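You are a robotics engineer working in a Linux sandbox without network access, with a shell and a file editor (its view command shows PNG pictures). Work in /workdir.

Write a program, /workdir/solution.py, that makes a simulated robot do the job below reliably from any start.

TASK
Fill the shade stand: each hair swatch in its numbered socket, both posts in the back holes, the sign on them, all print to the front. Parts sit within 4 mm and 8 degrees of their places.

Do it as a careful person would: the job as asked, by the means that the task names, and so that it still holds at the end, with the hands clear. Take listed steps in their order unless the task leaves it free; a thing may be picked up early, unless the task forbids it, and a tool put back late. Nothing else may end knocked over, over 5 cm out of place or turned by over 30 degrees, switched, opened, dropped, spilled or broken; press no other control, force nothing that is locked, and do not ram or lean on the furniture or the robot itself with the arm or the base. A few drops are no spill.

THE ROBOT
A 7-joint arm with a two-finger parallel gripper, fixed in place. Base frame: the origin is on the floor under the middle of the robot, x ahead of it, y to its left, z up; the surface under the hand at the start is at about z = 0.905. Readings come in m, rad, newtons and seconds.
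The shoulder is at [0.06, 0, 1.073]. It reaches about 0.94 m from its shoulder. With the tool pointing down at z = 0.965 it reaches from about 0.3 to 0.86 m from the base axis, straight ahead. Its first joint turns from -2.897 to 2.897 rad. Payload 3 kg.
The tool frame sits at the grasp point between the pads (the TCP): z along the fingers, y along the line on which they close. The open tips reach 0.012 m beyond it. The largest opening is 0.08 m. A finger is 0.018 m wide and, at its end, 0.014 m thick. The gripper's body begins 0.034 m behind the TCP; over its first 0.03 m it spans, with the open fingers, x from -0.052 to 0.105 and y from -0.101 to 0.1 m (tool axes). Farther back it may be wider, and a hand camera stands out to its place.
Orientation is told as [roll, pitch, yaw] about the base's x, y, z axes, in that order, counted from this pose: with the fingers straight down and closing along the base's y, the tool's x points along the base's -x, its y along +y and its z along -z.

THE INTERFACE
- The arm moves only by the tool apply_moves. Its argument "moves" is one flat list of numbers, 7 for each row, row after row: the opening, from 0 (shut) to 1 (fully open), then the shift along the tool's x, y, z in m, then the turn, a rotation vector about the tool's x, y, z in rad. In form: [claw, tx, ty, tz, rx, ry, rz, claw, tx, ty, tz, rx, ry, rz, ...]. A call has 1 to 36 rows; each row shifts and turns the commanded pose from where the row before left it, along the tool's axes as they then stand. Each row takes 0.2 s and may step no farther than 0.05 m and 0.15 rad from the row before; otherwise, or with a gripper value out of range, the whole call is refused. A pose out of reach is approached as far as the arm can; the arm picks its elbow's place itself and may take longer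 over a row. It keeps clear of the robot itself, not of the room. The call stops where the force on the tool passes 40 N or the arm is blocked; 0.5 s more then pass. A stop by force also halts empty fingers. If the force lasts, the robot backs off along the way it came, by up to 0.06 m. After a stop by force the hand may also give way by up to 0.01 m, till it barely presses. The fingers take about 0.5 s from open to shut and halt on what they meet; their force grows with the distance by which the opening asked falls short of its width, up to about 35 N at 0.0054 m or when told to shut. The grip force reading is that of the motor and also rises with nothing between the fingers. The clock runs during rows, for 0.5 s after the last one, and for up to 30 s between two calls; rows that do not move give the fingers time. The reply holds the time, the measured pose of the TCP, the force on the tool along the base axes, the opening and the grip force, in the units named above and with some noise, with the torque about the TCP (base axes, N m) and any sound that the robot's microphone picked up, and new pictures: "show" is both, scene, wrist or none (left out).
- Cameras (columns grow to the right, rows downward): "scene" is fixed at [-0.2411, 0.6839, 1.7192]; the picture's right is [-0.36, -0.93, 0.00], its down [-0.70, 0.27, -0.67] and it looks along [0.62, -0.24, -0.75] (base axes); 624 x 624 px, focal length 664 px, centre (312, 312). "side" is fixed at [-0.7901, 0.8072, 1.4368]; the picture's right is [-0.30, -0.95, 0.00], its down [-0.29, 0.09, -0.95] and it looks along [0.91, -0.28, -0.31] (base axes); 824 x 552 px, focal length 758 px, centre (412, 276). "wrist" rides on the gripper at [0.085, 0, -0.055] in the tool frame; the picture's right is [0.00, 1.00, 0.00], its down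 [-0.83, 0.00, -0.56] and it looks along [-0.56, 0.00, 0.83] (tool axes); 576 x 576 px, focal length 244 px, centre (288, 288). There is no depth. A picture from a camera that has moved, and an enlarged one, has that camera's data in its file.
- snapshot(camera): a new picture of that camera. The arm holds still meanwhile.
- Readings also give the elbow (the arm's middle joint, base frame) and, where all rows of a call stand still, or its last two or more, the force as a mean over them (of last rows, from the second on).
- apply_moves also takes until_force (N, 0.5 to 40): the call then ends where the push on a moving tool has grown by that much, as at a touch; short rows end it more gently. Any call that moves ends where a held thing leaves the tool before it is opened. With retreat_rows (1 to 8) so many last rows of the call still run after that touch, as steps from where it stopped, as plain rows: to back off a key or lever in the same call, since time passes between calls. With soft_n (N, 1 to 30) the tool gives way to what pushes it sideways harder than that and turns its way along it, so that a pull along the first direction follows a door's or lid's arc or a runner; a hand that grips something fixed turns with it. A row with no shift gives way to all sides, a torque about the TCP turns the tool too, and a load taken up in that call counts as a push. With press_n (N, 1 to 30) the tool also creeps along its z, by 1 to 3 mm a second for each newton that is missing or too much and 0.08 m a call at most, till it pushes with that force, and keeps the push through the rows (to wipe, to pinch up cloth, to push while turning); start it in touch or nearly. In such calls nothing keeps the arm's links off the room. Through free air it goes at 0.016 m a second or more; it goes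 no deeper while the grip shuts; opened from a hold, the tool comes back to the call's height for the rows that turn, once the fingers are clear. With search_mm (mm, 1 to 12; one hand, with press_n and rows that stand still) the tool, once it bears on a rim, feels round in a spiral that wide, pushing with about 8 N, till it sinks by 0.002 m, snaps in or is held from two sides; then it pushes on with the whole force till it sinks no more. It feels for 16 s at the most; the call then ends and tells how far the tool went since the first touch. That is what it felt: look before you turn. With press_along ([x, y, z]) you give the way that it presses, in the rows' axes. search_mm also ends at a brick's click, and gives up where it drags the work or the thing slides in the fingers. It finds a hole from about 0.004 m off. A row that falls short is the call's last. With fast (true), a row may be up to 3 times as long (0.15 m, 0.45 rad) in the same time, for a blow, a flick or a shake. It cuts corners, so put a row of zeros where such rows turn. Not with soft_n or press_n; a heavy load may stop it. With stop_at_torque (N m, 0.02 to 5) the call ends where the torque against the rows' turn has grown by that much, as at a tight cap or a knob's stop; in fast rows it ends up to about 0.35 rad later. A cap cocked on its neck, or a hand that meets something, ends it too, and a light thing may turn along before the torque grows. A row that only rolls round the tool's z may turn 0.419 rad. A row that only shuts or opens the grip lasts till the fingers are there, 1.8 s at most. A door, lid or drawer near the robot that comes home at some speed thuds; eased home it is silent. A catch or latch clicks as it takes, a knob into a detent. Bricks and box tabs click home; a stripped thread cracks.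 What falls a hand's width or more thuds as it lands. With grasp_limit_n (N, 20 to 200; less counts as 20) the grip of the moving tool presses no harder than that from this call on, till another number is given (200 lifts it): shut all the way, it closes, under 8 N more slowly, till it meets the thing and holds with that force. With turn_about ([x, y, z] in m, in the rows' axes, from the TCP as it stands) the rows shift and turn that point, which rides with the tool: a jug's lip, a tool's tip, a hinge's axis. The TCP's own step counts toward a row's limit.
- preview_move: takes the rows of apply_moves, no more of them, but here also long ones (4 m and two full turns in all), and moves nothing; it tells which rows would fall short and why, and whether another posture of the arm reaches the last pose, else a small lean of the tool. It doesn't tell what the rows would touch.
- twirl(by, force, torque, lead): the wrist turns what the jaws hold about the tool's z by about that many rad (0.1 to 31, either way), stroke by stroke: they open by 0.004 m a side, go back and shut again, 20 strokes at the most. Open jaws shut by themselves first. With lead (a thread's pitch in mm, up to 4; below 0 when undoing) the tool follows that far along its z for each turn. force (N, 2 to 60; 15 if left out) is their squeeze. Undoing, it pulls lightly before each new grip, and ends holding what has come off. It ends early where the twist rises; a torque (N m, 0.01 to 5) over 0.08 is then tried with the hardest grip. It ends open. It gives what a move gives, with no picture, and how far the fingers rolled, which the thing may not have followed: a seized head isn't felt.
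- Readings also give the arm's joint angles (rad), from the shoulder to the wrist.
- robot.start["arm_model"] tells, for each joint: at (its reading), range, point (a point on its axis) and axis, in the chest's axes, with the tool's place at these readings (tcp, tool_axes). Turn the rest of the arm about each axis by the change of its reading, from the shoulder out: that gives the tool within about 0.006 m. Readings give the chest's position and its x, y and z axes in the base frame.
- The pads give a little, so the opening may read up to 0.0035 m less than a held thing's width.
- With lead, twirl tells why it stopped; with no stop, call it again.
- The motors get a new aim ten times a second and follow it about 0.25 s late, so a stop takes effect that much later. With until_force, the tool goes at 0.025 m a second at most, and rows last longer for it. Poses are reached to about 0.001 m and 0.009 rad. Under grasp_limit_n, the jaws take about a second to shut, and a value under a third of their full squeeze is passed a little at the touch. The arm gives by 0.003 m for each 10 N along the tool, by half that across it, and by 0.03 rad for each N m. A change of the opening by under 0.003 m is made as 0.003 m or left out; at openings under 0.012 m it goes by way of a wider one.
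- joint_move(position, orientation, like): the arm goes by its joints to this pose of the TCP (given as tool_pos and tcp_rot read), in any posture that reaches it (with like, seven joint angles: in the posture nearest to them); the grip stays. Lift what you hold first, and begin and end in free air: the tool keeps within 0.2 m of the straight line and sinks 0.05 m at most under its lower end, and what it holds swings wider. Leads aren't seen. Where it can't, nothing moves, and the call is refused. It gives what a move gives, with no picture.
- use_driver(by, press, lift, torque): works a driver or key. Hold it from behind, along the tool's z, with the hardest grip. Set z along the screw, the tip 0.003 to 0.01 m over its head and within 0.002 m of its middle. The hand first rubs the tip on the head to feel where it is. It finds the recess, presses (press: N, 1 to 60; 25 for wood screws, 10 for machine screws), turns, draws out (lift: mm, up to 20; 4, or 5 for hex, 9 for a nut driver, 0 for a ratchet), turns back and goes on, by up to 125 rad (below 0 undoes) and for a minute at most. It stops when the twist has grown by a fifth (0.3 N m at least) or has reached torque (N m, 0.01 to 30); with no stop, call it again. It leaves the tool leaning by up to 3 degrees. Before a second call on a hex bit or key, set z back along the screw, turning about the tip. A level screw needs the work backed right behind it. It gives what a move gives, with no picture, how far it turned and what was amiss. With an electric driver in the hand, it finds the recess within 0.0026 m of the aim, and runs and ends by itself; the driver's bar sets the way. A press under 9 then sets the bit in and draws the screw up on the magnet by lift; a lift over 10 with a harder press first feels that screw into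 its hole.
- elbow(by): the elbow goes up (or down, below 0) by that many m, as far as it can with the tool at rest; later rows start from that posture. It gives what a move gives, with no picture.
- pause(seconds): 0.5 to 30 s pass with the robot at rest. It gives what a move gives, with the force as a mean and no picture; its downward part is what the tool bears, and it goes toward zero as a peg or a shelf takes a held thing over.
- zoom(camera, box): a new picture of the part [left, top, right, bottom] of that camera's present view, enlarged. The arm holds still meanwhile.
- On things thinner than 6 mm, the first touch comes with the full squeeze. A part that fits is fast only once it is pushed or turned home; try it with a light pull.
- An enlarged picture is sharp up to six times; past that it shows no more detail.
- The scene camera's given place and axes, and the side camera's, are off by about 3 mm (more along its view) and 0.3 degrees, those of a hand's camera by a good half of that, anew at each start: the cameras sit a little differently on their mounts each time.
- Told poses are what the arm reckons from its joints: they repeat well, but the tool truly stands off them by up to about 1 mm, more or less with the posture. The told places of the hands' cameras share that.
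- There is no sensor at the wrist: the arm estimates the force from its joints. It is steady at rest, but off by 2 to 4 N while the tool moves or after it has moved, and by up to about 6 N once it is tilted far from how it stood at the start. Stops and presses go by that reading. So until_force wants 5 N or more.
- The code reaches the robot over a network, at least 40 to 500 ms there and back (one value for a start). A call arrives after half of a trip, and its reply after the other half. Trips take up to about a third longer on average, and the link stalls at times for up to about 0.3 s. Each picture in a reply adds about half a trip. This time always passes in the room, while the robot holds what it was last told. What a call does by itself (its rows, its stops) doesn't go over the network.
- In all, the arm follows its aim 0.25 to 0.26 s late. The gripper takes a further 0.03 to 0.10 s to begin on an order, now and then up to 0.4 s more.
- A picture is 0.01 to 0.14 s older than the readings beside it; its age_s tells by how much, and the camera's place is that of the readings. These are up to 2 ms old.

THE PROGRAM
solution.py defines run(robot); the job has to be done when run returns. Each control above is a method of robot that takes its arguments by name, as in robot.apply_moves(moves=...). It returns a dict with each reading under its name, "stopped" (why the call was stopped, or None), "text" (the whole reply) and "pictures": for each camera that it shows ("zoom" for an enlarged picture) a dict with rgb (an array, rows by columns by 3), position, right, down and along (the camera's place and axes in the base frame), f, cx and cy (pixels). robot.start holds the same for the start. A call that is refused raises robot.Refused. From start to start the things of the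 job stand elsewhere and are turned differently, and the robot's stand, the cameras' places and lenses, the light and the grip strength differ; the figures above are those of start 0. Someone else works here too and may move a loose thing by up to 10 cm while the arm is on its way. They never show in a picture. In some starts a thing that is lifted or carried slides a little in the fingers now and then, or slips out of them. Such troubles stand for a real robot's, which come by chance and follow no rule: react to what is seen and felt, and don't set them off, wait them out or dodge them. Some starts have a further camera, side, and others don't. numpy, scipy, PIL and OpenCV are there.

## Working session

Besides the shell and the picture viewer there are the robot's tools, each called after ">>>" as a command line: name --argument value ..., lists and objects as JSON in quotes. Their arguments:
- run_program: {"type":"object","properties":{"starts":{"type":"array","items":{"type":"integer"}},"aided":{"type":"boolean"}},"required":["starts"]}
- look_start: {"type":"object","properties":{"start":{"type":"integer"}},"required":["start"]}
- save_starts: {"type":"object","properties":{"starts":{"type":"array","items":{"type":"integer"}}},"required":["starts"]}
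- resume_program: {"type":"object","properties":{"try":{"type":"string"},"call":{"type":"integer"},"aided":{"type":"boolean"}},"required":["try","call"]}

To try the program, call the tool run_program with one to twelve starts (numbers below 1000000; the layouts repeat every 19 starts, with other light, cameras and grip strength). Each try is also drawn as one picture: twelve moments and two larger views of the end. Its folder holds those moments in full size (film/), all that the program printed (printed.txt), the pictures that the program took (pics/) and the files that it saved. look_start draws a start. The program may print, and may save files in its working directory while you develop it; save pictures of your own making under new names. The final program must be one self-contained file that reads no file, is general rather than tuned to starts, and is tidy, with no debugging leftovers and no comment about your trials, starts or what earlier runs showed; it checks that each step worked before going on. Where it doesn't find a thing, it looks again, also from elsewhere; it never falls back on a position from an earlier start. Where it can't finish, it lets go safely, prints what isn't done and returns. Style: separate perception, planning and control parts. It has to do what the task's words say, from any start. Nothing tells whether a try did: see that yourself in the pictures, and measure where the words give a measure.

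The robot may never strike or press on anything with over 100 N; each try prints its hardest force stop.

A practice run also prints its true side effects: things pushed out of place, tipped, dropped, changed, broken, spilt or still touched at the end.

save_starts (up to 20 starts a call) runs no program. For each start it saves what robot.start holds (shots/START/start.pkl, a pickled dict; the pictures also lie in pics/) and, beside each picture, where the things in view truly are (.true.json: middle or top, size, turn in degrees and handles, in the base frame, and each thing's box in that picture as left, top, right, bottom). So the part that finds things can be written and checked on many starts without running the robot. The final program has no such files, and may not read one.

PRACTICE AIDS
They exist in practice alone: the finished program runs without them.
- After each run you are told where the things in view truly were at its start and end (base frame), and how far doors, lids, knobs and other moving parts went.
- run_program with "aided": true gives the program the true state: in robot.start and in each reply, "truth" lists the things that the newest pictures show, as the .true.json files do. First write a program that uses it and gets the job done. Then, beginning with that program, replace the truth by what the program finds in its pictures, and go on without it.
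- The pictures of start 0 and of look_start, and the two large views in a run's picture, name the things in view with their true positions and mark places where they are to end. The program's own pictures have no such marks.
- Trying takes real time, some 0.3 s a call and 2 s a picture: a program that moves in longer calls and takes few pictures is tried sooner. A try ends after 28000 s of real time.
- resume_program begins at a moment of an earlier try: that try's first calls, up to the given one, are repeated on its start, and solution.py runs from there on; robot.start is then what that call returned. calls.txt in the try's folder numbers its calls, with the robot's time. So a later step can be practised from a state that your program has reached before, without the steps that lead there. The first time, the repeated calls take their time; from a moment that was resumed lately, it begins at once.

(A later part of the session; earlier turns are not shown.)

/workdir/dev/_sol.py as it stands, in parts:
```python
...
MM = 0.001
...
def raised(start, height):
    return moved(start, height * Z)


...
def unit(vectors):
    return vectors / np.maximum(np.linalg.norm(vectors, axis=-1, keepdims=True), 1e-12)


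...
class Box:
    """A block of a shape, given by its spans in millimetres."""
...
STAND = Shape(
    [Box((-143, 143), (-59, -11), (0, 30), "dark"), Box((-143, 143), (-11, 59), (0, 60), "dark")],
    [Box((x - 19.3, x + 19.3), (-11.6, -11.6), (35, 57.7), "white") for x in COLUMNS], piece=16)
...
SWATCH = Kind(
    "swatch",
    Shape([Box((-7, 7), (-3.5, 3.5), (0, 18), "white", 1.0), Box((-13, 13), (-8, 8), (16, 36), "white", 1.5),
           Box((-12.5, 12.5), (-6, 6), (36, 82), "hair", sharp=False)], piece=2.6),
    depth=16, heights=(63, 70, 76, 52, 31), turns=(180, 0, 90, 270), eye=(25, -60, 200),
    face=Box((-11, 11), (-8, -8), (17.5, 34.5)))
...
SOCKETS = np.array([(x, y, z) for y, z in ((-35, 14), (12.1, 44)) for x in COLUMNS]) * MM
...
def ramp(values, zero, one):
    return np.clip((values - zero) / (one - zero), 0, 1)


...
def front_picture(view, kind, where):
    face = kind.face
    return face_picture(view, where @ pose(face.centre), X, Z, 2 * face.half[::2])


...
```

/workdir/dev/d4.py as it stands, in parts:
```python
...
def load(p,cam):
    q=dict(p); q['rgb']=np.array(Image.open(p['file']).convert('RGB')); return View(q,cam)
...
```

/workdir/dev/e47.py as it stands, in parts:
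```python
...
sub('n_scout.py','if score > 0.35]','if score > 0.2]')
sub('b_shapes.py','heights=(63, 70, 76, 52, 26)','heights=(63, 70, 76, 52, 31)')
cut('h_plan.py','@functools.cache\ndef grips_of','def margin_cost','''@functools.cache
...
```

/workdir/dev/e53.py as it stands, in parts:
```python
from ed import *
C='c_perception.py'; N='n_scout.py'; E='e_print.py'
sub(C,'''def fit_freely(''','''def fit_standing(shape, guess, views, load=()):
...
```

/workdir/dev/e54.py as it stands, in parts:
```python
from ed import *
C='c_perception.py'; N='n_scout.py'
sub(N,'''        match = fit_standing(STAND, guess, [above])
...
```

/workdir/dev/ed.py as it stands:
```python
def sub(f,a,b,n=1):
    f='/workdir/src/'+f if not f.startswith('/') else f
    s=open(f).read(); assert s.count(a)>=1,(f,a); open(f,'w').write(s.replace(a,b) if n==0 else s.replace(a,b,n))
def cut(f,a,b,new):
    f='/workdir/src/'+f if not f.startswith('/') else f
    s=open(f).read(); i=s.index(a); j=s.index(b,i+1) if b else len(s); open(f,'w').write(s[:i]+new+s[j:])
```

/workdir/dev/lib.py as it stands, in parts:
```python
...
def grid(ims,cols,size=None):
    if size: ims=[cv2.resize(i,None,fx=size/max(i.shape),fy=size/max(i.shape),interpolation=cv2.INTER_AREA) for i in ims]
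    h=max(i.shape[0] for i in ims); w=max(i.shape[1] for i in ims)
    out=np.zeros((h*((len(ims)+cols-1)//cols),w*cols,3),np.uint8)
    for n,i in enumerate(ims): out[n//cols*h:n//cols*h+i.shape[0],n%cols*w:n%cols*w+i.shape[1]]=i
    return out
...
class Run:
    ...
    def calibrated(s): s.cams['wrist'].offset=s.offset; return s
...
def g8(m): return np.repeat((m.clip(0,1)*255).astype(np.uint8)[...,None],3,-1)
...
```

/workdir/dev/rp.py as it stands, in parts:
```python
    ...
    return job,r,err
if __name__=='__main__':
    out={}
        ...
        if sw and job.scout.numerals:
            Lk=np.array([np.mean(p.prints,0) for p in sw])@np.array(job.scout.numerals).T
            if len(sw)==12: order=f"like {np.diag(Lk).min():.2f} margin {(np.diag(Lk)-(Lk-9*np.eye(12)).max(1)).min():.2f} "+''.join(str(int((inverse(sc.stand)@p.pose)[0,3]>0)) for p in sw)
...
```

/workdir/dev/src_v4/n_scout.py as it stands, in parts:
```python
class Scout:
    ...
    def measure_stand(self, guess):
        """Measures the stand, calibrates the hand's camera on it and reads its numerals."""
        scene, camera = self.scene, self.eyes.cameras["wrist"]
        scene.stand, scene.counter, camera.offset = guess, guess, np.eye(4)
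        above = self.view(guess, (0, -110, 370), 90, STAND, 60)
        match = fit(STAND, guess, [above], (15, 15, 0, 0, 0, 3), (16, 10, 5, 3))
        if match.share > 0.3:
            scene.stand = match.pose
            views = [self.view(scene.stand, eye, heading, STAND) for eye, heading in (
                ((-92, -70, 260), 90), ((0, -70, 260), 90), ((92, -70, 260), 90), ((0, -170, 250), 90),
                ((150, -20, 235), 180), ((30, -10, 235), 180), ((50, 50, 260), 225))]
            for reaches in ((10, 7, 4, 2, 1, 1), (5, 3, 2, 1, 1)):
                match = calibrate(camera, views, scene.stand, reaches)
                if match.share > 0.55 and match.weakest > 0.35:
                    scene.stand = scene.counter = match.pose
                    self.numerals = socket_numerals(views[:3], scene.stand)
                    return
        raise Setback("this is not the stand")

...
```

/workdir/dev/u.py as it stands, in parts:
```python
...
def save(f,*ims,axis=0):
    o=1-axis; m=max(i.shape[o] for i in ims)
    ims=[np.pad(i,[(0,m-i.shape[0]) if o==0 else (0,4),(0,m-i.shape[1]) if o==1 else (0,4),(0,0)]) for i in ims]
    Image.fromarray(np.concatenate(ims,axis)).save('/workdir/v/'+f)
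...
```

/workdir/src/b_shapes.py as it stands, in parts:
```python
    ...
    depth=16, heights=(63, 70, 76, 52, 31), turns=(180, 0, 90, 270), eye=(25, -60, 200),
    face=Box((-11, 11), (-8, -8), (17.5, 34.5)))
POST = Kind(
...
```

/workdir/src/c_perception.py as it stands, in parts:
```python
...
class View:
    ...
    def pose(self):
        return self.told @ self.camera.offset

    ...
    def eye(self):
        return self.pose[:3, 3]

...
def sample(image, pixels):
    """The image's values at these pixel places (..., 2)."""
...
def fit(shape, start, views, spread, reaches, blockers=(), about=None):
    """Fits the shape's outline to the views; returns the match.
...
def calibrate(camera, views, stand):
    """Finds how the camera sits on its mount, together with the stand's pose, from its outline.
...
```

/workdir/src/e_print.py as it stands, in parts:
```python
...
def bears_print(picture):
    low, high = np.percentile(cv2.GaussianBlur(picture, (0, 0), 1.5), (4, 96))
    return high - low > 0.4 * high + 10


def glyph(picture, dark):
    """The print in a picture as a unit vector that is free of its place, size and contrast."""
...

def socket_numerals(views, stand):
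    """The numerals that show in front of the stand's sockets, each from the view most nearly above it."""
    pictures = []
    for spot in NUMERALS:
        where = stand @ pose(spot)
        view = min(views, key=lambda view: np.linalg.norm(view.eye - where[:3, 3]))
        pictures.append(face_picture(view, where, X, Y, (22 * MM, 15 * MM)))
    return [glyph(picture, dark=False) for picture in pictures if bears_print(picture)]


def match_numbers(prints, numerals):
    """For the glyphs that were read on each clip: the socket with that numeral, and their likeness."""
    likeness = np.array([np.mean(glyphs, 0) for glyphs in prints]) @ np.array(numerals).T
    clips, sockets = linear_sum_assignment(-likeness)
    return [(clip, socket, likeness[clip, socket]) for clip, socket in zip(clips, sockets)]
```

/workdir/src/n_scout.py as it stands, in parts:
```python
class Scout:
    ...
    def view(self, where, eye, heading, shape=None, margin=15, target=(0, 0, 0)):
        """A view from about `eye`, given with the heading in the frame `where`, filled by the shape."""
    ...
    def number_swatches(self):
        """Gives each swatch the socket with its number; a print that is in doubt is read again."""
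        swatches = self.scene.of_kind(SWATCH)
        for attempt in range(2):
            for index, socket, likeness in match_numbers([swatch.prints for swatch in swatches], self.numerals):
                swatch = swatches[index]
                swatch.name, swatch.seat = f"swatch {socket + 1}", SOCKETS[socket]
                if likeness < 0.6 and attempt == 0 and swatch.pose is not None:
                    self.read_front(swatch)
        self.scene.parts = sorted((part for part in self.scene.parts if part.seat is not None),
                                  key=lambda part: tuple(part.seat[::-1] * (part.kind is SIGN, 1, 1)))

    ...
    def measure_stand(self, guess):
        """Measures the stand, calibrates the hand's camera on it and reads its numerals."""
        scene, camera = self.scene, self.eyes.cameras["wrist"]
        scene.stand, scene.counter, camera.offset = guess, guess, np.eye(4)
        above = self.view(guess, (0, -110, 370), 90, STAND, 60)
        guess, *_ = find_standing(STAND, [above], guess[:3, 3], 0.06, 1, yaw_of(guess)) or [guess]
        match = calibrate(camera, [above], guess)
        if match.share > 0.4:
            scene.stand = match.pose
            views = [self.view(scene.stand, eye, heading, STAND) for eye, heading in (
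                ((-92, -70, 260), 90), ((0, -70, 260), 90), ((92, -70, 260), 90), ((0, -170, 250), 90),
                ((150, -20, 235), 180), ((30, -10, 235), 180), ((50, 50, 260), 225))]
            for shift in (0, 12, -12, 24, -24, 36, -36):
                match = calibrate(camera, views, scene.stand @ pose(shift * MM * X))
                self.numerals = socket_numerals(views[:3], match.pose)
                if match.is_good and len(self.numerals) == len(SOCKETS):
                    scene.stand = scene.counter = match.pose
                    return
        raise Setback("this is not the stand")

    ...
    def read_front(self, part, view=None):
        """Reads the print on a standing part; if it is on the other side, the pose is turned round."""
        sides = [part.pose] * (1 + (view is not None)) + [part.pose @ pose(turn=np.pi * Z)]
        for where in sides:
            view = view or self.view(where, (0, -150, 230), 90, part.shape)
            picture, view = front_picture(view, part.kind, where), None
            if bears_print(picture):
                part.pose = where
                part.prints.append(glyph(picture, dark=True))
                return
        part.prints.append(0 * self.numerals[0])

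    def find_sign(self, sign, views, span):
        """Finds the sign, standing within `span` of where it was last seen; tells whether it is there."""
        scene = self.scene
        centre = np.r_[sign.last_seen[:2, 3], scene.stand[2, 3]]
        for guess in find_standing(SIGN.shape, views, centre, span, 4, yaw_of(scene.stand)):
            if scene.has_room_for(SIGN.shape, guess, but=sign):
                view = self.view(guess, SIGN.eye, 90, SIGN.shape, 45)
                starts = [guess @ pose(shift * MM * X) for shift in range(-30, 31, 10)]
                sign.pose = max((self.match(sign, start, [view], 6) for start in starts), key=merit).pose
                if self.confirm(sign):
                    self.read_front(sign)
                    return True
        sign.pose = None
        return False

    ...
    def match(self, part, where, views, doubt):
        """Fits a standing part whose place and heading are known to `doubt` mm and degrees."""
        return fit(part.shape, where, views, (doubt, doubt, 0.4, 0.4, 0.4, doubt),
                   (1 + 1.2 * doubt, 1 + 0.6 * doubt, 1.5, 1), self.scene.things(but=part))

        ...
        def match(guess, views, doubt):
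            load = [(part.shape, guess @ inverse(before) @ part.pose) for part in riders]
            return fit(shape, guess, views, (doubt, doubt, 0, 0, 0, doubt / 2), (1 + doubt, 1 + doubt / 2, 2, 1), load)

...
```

```bash
cd /workdir/dev; cat > e55.py <<'EOF'
from ed import *
N='n_scout.py'
sub(N,'''        match = fit(STAND, guess, [above], (15, 15, 0, 0, 0, 3), (16, 10, 5, 3))
        if match.share > 0.3:
''','''        match = calibrate(camera, [above], guess)
        if match.share > 0.4:
''')
EOF
python e55.py; sed -i "s/for n in N if n\[:2\]==('fit','measure_stand')\]+fs/for n in N if 0]+[f\"above {f(n[2])}({gap(n[2].pose,sc.stand)[0]\/MM:.0f})\" for n in N if n[0]=='calibrate'][:1]+fs/" rp.py
(python rp.py /tmp/s1.pkl '022_*' '019_*' '020_*' > /tmp/s1.txt 2>&1 &) ; sleep 5; python rp.py /tmp/s2.pkl '014_start[1259]' '014_start11' '017_*' '018_*' '016_*' > /tmp/s2.txt 2>&1; while pgrep -f rp.py >/dev/null; do sleep 3; done; cat /tmp/s1.txt /tmp/s2.txt | sed -e 's/ h[01].* cal/ cal/; s/swatch.*like/like/' | cut -c1-150
```

```text
019_start19  18 above 0.76/0.61(1) cal ['0.76/0.61', '0.80/0.70'] like 0.80 margin 0.06 101001010110
019_start20  18 above 0.76/0.61(2) cal ['0.76/0.61', '0.77/0.64'] like 0.82 margin 0.05 101001010110
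020_start0  20 above 0.73/0.56(1) cal ['0.73/0.56', '0.78/0.68'] like 0.63 margin -0.01 101001010110
020_start11  18 above 0.74/0.58(3) cal ['0.74/0.58', '0.72/0.63'] like 0.71 margin 0.04 101001010110
020_start6  18 above 0.74/0.59(3) cal ['0.74/0.59', '0.79/0.66'] like 0.74 margin 0.07 101001010110
022_start21  18 above 0.77/0.63(1) cal ['0.77/0.63', '0.83/0.71'] like 0.85 margin 0.06 101001010110
022_start22  18 above 0.73/0.56(1) cal ['0.73/0.56', '0.74/0.67'] like 0.73 margin 0.05 101001010110
022_start23  18 above 0.73/0.56(0) cal ['0.73/0.56', '0.79/0.64'] like 0.87 margin 0.06 101001010110
022_start24  18 above 0.73/0.54(2) cal ['0.73/0.54', '0.76/0.62'] like 0.72 margin 0.05 101001010110
022_start25  18 above 0.73/0.59(3) cal ['0.73/0.59', '0.79/0.68'] like 0.72 margin 0.05 101001010110
022_start26  18 above 0.73/0.56(1) cal ['0.73/0.56', '0.81/0.65'] like 0.72 margin 0.07 101001010110
022_start27  18 above 0.73/0.56(0) cal ['0.73/0.56', '0.81/0.67'] like 0.79 margin 0.03 101001010110
022_start28  18 above 0.74/0.57(3) cal ['0.74/0.57', '0.80/0.67'] like 0.81 margin 0.03 101001010110
022_start29  33 above 0.76/0.59(3) cal ['0.76/0.59', '0.78/0.67'] like 0.73 margin 0.04 101001010110
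022_start30  18 above 0.73/0.56(1) cal ['0.73/0.56', '0.79/0.67'] like 0.73 margin 0.06 101001010110
014_start1  18 above 0.76/0.59(1) cal ['0.76/0.59', '0.76/0.63'] like 0.77 margin 0.04 101001010110
014_start11  18 above 0.74/0.58(3) cal ['0.74/0.58', '0.74/0.65'] like 0.75 margin 0.06 101001010110
014_start2  18 above 0.76/0.61(1) cal ['0.76/0.61', '0.82/0.71'] like 0.73 margin 0.06 101001010110
014_start5  18 above 0.73/0.56(1) cal ['0.73/0.56', '0.77/0.65'] like 0.62 margin 0.02 101001010110
014_start9  18 above 0.72/0.56(2) cal ['0.72/0.56', '0.79/0.57'] like 0.89 margin 0.05 101001010110
016_start3  18 above 0.80/0.67(5) cal ['0.80/0.67', '0.80/0.69'] like 0.75 margin 0.05 101001010110
016_start7  18 above 0.73/0.56(3) cal ['0.73/0.56', '0.79/0.66'] like 0.71 margin 0.04 101001010110
017_start10  18 above 0.76/0.61(1) cal ['0.76/0.61', '0.78/0.60'] like 0.83 margin 0.06 101001010110
017_start12  18 above 0.74/0.59(2) cal ['0.74/0.59', '0.78/0.66'] like 0.75 margin 0.04 101001010110
017_start4  18 above 0.74/0.57(2) cal ['0.74/0.57', '0.75/0.59'] like 0.82 margin 0.04 101001010110
018_start0  18 above 0.73/0.56(2) cal ['0.73/0.56', '0.78/0.68'] like 0.65 margin 0.02 101001010110
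018_start6  18 above 0.74/0.59(3) cal ['0.74/0.59', '0.78/0.67'] like 0.72 margin 0.06 101001010110
```

```bash
cd /workdir/dev; cat > g1.py <<'EOF'
from lib import *
D={**pickle.load(open('/tmp/s1.pkl','rb')),**pickle.load(open('/tmp/s2.pkl','rb'))}
data=[(k,v['faces'][:12],[v['clips'][f'swatch {i+1}'][0] for i in range(12)]) for k,v in D.items()]
def report(name,like):
    rows=[]
    for k,socks,clips in data:
        Lk=like(clips,socks); d=np.diag(Lk); off=Lk-9*np.eye(12); pair=(d[:,None]+d[None]-off-off.T)/2
        rows.append((d.min(),(d-off.max(1)).min(),pair.min(),np.unravel_index(pair.argmin(),pair.shape),off.max()))
    a=np.array([r[:3] for r in rows]); w=min(rows,key=lambda r:r[2])
    print(f'{name:28s} like min {a[:,0].min():.2f} mean {a[:,0].mean():.2f} | own margin min {a[:,1].min():.3f} mean {a[:,1].mean():.3f} | swap min {a[:,2].min():.3f} mean {a[:,2].mean():.3f} sd {a[:,2].std():.3f}',[int(x)+1 for x in w[3]],f'wrong max {max(r[4] for r in rows):.2f}')
def ink_of(picture,dark,clean=True,lo=0.3):
    ink=cv2.GaussianBlur(picture,(0,0),1.0)*(-1 if dark else 1)
    ink=cv2.morphologyEx(ink,cv2.MORPH_TOPHAT,np.ones((35,35) if dark else (45,45)))
    if clean: ink=cv2.morphologyEx(ink,cv2.MORPH_TOPHAT,np.ones((1,75)))
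    full=max(np.percentile(ink,97),1)
    return ramp(ink,lo*full,full).astype(np.float32)+1e-6
def norm(ink,blur=1.0):
    m=cv2.moments(ink); c=np.array([m['m10'],m['m01']])/m['m00']; s=np.sqrt(np.array([m['mu20'],m['mu02']])/m['m00'])
    t=np.linspace(-2.3,2.3,32); e=sample(np.pad(ink,1),np.stack(np.meshgrid(t,t),-1)*s+c+1.5)
    e=cv2.GaussianBlur(e,(0,0),blur).ravel(); return unit(e-e.mean())
def big(ink):
    n,lab,st,_=cv2.connectedComponentsWithStats((ink>0.01).astype(np.uint8)); keep=st[:,3]>20; keep[0]=False
    return ink*keep[lab]+1e-6
def plain(g): return lambda c,s: np.array([g(p,True) for p in c])@np.array([g(p,False) for p in s]).T
def centred(g,k=1.0):
    def f(c,s):
        A=np.array([g(p,True) for p in c]); B=np.array([g(p,False) for p in s]); return unit(A-k*A.mean(0))@unit(B-k*B.mean(0)).T
    return f
if __name__=='__main__':
    report('now',plain(glyph)); report('now centred',centred(glyph))
    for name,g in dict(rowhat=lambda p,d:norm(ink_of(p,d,d)),
        crop=lambda p,d:norm(ink_of(p[:-5] if d else p,d,False)),
        big=lambda p,d:norm(big(ink_of(p,d,False))),
        rowbig=lambda p,d:norm(big(ink_of(p,d,d))),
        rowbig5=lambda p,d:norm(big(ink_of(p,d,d,0.3 if d else 0.5))),
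        rowbig6=lambda p,d:norm(big(ink_of(p,d,d,0.2 if d else 0.6))),
        rowbig55=lambda p,d:norm(big(ink_of(p,d,d,0.5))),
        rowbig5b=lambda p,d:norm(big(ink_of(p,d,d,0.3 if d else 0.5)),1.5)).items():
        report(name,plain(g)); report(name+' centred',centred(g))
    ks=sorted(range(len(data)),key=lambda i:np.diag(plain(glyph)(data[i][2],data[i][1])).min())[:4]
    save('a.png',grid(sum(([g8(p/255) for p in data[i][1]]+[g8(p/255) for p in data[i][2]] for i in ks),[]),12))
EOF
python g1.py
```

```text
now                          like min 0.58 mean 0.75 | own margin min -0.012 mean 0.047 | swap min 0.037 mean 0.076 sd 0.012 [5, 6] wrong max 0.85
now centred                  like min 0.21 mean 0.60 | own margin min -0.091 mean 0.153 | swap min 0.096 mean 0.205 sd 0.040 [5, 6] wrong max 0.67
rowhat                       like min 0.58 mean 0.75 | own margin min -0.186 mean -0.001 | swap min 0.065 mean 0.076 sd 0.005 [5, 6] wrong max 0.86
rowhat centred               like min 0.39 mean 0.59 | own margin min -0.284 mean 0.063 | swap min 0.048 mean 0.194 sd 0.041 [2, 7] wrong max 0.72
crop                         like min 0.75 mean 0.82 | own margin min 0.033 mean 0.050 | swap min 0.066 mean 0.079 sd 0.005 [5, 6] wrong max 0.86
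crop centred                 like min 0.62 mean 0.72 | own margin min 0.113 mean 0.171 | swap min 0.187 mean 0.221 sd 0.012 [5, 6] wrong max 0.72
big                          like min 0.59 mean 0.77 | own margin min -0.179 mean 0.011 | swap min 0.071 mean 0.080 sd 0.005 [5, 6] wrong max 0.86
big centred                  like min 0.41 mean 0.64 | own margin min -0.253 mean 0.096 | swap min 0.056 mean 0.207 sd 0.037 [2, 7] wrong max 0.69
rowbig                       like min 0.58 mean 0.75 | own margin min -0.192 mean -0.001 | swap min 0.065 mean 0.076 sd 0.006 [5, 6] wrong max 0.86
rowbig centred               like min 0.38 mean 0.59 | own margin min -0.297 mean 0.062 | swap min 0.041 mean 0.193 sd 0.042 [2, 7] wrong max 0.72
rowbig5                      like min 0.55 mean 0.73 | own margin min -0.235 mean -0.027 | swap min 0.054 mean 0.074 sd 0.009 [5, 6] wrong max 0.90
rowbig5 centred              like min 0.33 mean 0.57 | own margin min -0.341 mean -0.011 | swap min 0.050 mean 0.170 sd 0.035 [2, 7] wrong max 0.76
rowbig6                      like min 0.56 mean 0.73 | own margin min -0.240 mean -0.048 | swap min 0.038 mean 0.064 sd 0.012 [5, 6] wrong max 0.91
rowbig6 centred              like min 0.33 mean 0.57 | own margin min -0.339 mean -0.070 | swap min 0.097 mean 0.148 sd 0.026 [5, 6] wrong max 0.80
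rowbig55                     like min 0.43 mean 0.61 | own margin min -0.315 mean -0.115 | swap min 0.044 mean 0.067 sd 0.011 [2, 7] wrong max 0.88
rowbig55 centred             like min 0.18 mean 0.40 | own margin min -0.482 mean -0.140 | swap min -0.025 mean 0.132 sd 0.056 [2, 7] wrong max 0.76
rowbig5b                     like min 0.62 mean 0.79 | own margin min -0.197 mean -0.012 | swap min 0.050 mean 0.068 sd 0.010 [5, 6] wrong max 0.92
rowbig5b centred             like min 0.40 mean 0.63 | own margin min -0.318 mean 0.005 | swap min 0.043 mean 0.174 sd 0.037 [2, 7] wrong max 0.79
```

View /workdir/v/a.png

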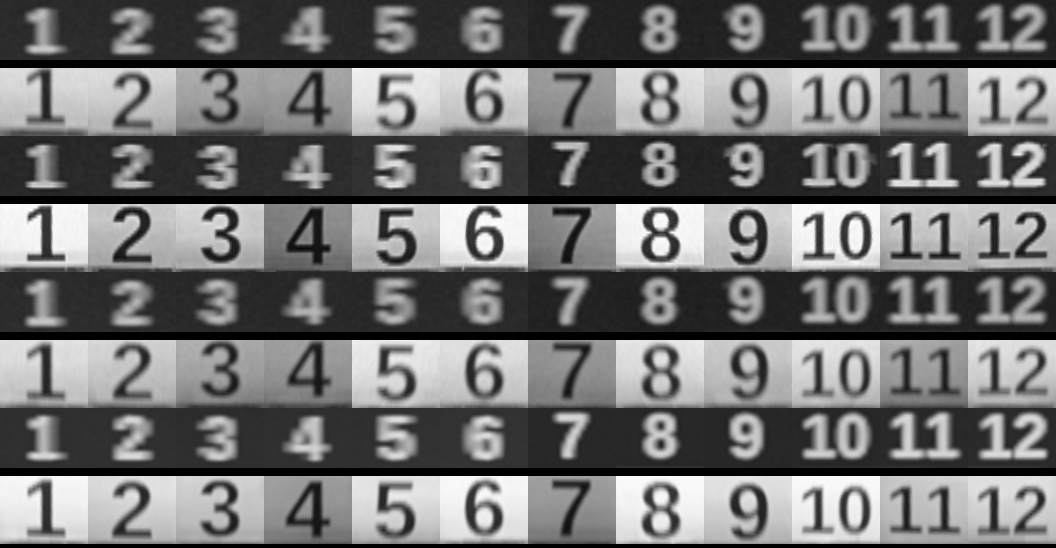

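```bash
cd /workdir/dev; cat > e56.py <<'EOF'
from ed import *
sub('b_shapes.py','face=Box((-11, 11), (-8, -8), (17.5, 34.5)))','face=Box((-11, 11), (-8, -8), (18.8, 35)))')
sub('e_print.py','''    """For the glyphs that were read on each clip: the socket with that numeral, and their likeness."""
    likeness = np.array([np.mean(glyphs, 0) for glyphs in prints]) @ np.array(numerals).T
''','''    """For the glyphs that were read on each clip: the socket with that numeral, and their likeness.

    What all numerals have in common is left out of the comparison.
    """
    common = np.mean(numerals, 0)
    read = [np.mean(glyphs, 0) if glyphs else common for glyphs in prints]
    likeness = unit(np.reshape(read, (-1, len(common))) - common) @ unit(numerals - common).T
''')
sub('n_scout.py','''                return
        part.prints.append(0 * self.numerals[0])
''','''                return
''')
sub('n_scout.py','''                if likeness < 0.6 and attempt == 0 and swatch.pose is not None:
                    self.read_front(swatch)
''','''                if likeness < 0.45 and attempt == 0 and swatch.pose is not None:
                    self.read_front(swatch)
                elif likeness < 0.45:
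                    print(f"{swatch.name}: its number is in doubt.")
''')
EOF
python e56.py
(python rp.py /tmp/s1.pkl '022_*' '019_*' '020_*' > /tmp/s1.txt 2>&1 &) ; sleep 5; python rp.py /tmp/s2.pkl '014_start[1259]' '014_start11' '017_*' '018_*' '016_*' > /tmp/s2.txt 2>&1; while pgrep -f rp.py >/dev/null; do sleep 3; done; cat /tmp/s1.txt /tmp/s2.txt | awk '{print $1,$2,$NF}' | tr '\n' ';'; cat > g2.py <<'EOF'
from g1 import *
report('plain',plain(glyph)); report('centred',centred(glyph))
def common(c,s):
    A=np.array([glyph(p,True) for p in c]); B=np.array([glyph(p,False) for p in s]); return unit(A-B.mean(0))@unit(B-B.mean(0)).T
report('common',common)
EOF
echo; python g2.py
```

```text
019_start19 18 101001010110;019_start20 18 101001010110;020_start0 18 101001010110;020_start11 18 101001010110;020_start6 18 101001010110;022_start21 18 101001010110;022_start22 18 101001010110;022_start23 18 101001010110;022_start24 18 101001010110;022_start25 18 101001010110;022_start26 18 101001010110;022_start27 18 101001010110;022_start28 18 101001010110;022_start29 33 101001010110;022_start30 18 101001010110;014_start1 18 101001010110;014_start11 18 101001010110;014_start2 18 101001010110;014_start5 18 101001010110;014_start9 18 101001010110;016_start3 18 101001010110;016_start7 18 101001010110;017_start10 18 101001010110;017_start12 18 101001010110;017_start4 18 101001010110;018_start0 18 101001010110;018_start6 18 101001010110;
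plain                        like min 0.75 mean 0.82 | own margin min 0.032 mean 0.050 | swap min 0.066 mean 0.079 sd 0.005 [5, 6] wrong max 0.86
centred                      like min 0.62 mean 0.72 | own margin min 0.113 mean 0.171 | swap min 0.187 mean 0.221 sd 0.012 [5, 6] wrong max 0.72
common                       like min 0.51 mean 0.62 | own margin min 0.094 mean 0.142 | swap min 0.176 mean 0.204 sd 0.010 [5, 6] wrong max 0.63
```

```bash
cd /workdir/dev; sed -i 's/likeness < 0.45/likeness < 0.35/' ../src/n_scout.py; cat > g3.py <<'EOF'
from g1 import *
ims=[]
for name in ('020_start11','020_start0','014_start5','014_start1','014_start9','017_start12'):
    R=Run(name).calibrated(); socks=D[name]['faces'][:12]; B=np.array([glyph(p,False) for p in socks]); c=B.mean(0)
    idx=[i for i,l in enumerate(R.log) if l[0]=='zoom' and [w for w in l[2]['who'] if w not in('look','call')][-2:]==['inspect','view']][-2:]
    V=[R.view(i) for i in idx]; ps=[front_picture(V[int(s[0]>0)],SWATCH,R.stand@pose(s)) for s in SOCKETS]
    Lk=unit(np.array([glyph(p,True) for p in ps])-c)@unit(B-c).T
    print(name,np.diag(Lk).round(2),(np.diag(Lk)-(Lk-9*np.eye(12)).max(1)).min().round(2),sum(map(bears_print,ps))); ims+=[g8(p/255) for p in ps]
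save('a.png',grid(ims,12))
EOF
python g3.py
```

```text
020_start11 [0.73 0.66 0.45 0.7  0.47 0.5  0.91 0.69 0.63 0.85 0.87 0.89] 0.1 12
020_start0 [0.67 0.61 0.63 0.7  0.56 0.56 0.91 0.71 0.7  0.76 0.76 0.79] 0.13 12
014_start5 [ 0.69  0.6   0.02  0.76 -0.34 -0.    0.94 -0.15 -0.12  0.85  0.89  0.91] -0.81 12
014_start1 [ 0.43  0.42  0.05  0.08  0.57  0.64  0.95  0.81  0.84  0.85  0.91 -0.24] -0.49 12
014_start9 [ 0.74  0.14  0.69  0.18  0.59 -0.31  0.92 -0.31  0.92  0.95 -0.12  0.98] -0.79 12
017_start12 [0.86 0.36 0.56 0.83 0.32 0.69 0.95 0.76 0.86 0.84 0.94 0.89] -0.25 12
```

View /workdir/v/a.png

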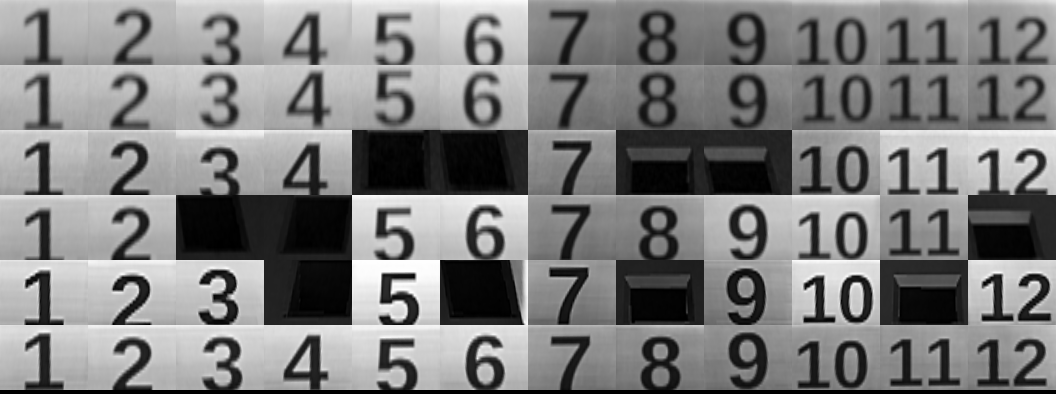

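```bash
cd /workdir/dev; cat > e57.py <<'EOF'
from ed import *
sub('e_print.py','''def socket_numerals(''','''def clip_glyph(view, where, numerals):
    """The number on a swatch's clip, read at the height at which it looks most like a numeral."""
    glyphs = [glyph(front_picture(view, SWATCH, raised(where, up * MM)), dark=True) for up in (-2, -1.3, -0.6, 0, 0.7)]
    return glyphs[(np.array(glyphs) @ np.array(numerals).T).max(1).argmax()]


def socket_numerals(''')
cut('n_scout.py','''            picture, view = front_picture''','''    def find_sign''','''            if bears_print(front_picture(view, part.kind, where)):
                part.pose = where
                if part.kind is SWATCH:
                    part.prints.append(clip_glyph(view, where, self.numerals))
                return
            view = None

''')
EOF
python e57.py; python - <<'EOF'
s=open('/workdir/dev/rp.py').read()
s=s.replace("Lk=np.array([np.mean(p.prints,0) for p in sw])@np.array(job.scout.numerals).T","B=np.array(job.scout.numerals); Lk=unit(np.array([np.mean(p.prints,0) for p in sw])-B.mean(0))@unit(B-B.mean(0)).T")
open('/workdir/dev/rp.py','w').write(s)
EOF
cat > g4.py <<'EOF'
from g1 import *
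for name in ('020_start11','020_start0','020_start6','014_start5','014_start1','014_start9','017_start12','017_start10','017_start4','016_start7'):
    R=Run(name).calibrated(); socks=D[name]['faces'][:12]; B=np.array([glyph(p,False) for p in socks]); c=B.mean(0)
    idx=[i for i,l in enumerate(R.log) if l[0]=='zoom' and [w for w in l[2]['who'] if w not in('look','call')][-2:]==['inspect','view']][-2:]
    V=[R.view(i) for i in idx]; there=np.array([np.median(front_picture(V[int(s[0]>0)],SWATCH,R.stand@pose(s)))>60 for s in SOCKETS])
    Lk=unit(np.array([clip_glyph(V[int(s[0]>0)],R.stand@pose(s),B) for s in SOCKETS])-c)@unit(B-c).T
    print(name,np.diag(Lk)[there].round(2),(np.diag(Lk)-(Lk-9*np.eye(12)).max(1))[there].min().round(2))
EOF
python g4.py; (python rp.py /tmp/s3.pkl '022_*' '019_*' '020_*' > /tmp/s1.txt 2>&1 &) ; sleep 5; python rp.py /tmp/s4.pkl '014_start[1259]' '014_start11' '017_*' '018_*' '016_*' > /tmp/s2.txt 2>&1; while pgrep -f rp.py >/dev/null; do sleep 3; done; cat /tmp/s1.txt /tmp/s2.txt | awk '{print $1,$2,$(NF-3),$(NF-1),($NF=="101001010110"?"ok":"BAD")}' | tr '\n' ';'
```

```text
020_start11 [0.75 0.66 0.67 0.7  0.54 0.55 0.91 0.71 0.7  0.86 0.87 0.89] 0.13
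020_start0 [0.68 0.62 0.63 0.7  0.55 0.56 0.91 0.71 0.7  0.8  0.81 0.84] 0.13
020_start6 [0.77 0.7  0.72 0.8  0.69 0.64 0.95 0.84 0.71 0.89 0.95 0.89] 0.14
014_start5 [0.83 0.75 0.75 0.78 0.95 0.85 0.89 0.93] 0.37
014_start1 [0.78 0.68 0.66 0.64 0.95 0.85 0.85 0.85 0.93] 0.12
014_start9 [0.89 0.78 0.71 0.78 0.92 0.92 0.95 0.98] 0.2
017_start12 [0.87 0.76 0.7  0.83 0.74 0.69 0.96 0.85 0.86 0.84 0.95 0.9 ] 0.14
017_start10 [0.87 0.77 0.71 0.83 0.79 0.68 0.95 0.87 0.88 0.93 0.95 0.85] 0.13
019_start19 18 0.69 0.13 ok;019_start20 18 0.66 0.16 ok;020_start0 18 0.54 0.13 ok;020_start11 18 0.55 0.12 ok;020_start6 18 0.64 0.16 ok;022_start21 18 0.70 0.18 ok;022_start22 18 0.52 0.10 ok;022_start23 18 0.70 0.19 ok;022_start24 18 0.54 0.11 ok;022_start25 18 0.57 0.12 ok;022_start26 18 0.68 0.16 ok;022_start27 18 0.56 0.14 ok;022_start28 18 0.64 0.13 ok;022_start29 33 0.62 0.13 ok;022_start30 18 0.67 0.15 ok;014_start1 18 0.65 0.14 ok;014_start11 18 0.56 0.15 ok;014_start2 18 0.66 0.15 ok;014_start5 18 0.68 0.20 ok;014_start9 18 0.74 0.17 ok;016_start3 18 0.51 0.17 ok;016_start7 18 0.58 0.13 ok;017_start10 18 0.64 0.15 ok;017_start12 18 0.70 0.18 ok;017_start4 18 0.62 0.14 ok;018_start0 18 0.57 0.15 ok;018_start6 18 0.64 0.14 ok;Traceback (most recent call last):
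  File "/workdir/dev/g4.py", line 5, in <module>
    V=[R.view(i) for i in idx]; there=np.array([np.median(front_picture(V[int(s[0]>0)],SWATCH,R.stand@pose(s)))>60 for s in SOCKETS])
                                                                        ~^^^^^^^^^^^^^
IndexError: list index out of range
```

```bash
cd /workdir/dev; cat build.sh; ls -la ../src; ./build.sh; wc -l ../solution.py; awk 'length>120' ../solution.py | head; python -m pyflakes ../solution.py 2>&1 | head; grep -n -i -E "debug|trial|truth|start [0-9]|TODO|open\(|pickle" ../solution.py | head -20
```

```text
#!/bin/bash
# usage: build.sh [extra dev files...]
cd /workdir; cat src/[a-z]_*.py "$@" > solution.py; python -m py_compile solution.py && wc -l solution.py
total 124
drwxr-xr-x  2 agent agent  4096 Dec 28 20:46 .
drwxr-xr-x 10 agent agent  4096 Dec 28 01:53 ..
-rw-r--r--  1 agent agent  8564 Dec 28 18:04 a_geometry.py
-rw-r--r--  1 agent agent  7123 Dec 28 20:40 b_shapes.py
-rw-r--r--  1 agent agent 11996 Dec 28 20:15 c_perception.py
-rw-r--r--  1 agent agent 12456 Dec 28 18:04 d_search.py
-rw-r--r--  1 agent agent  2860 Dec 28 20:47 e_print.py
-rw-r--r--  1 agent agent 22563 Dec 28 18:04 h_plan.py
-rw-r--r--  1 agent agent  5410 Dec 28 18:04 m_arm.py
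-rw-r--r--  1 agent agent 16723 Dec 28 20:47 n_scout.py
-rw-r--r--  1 agent agent  8015 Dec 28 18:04 o_mover.py
-rw-r--r--  1 agent agent  3199 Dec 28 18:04 p_job.py
2035 solution.py
2035 ../solution.py
python3.13: No module named pyflakes
```

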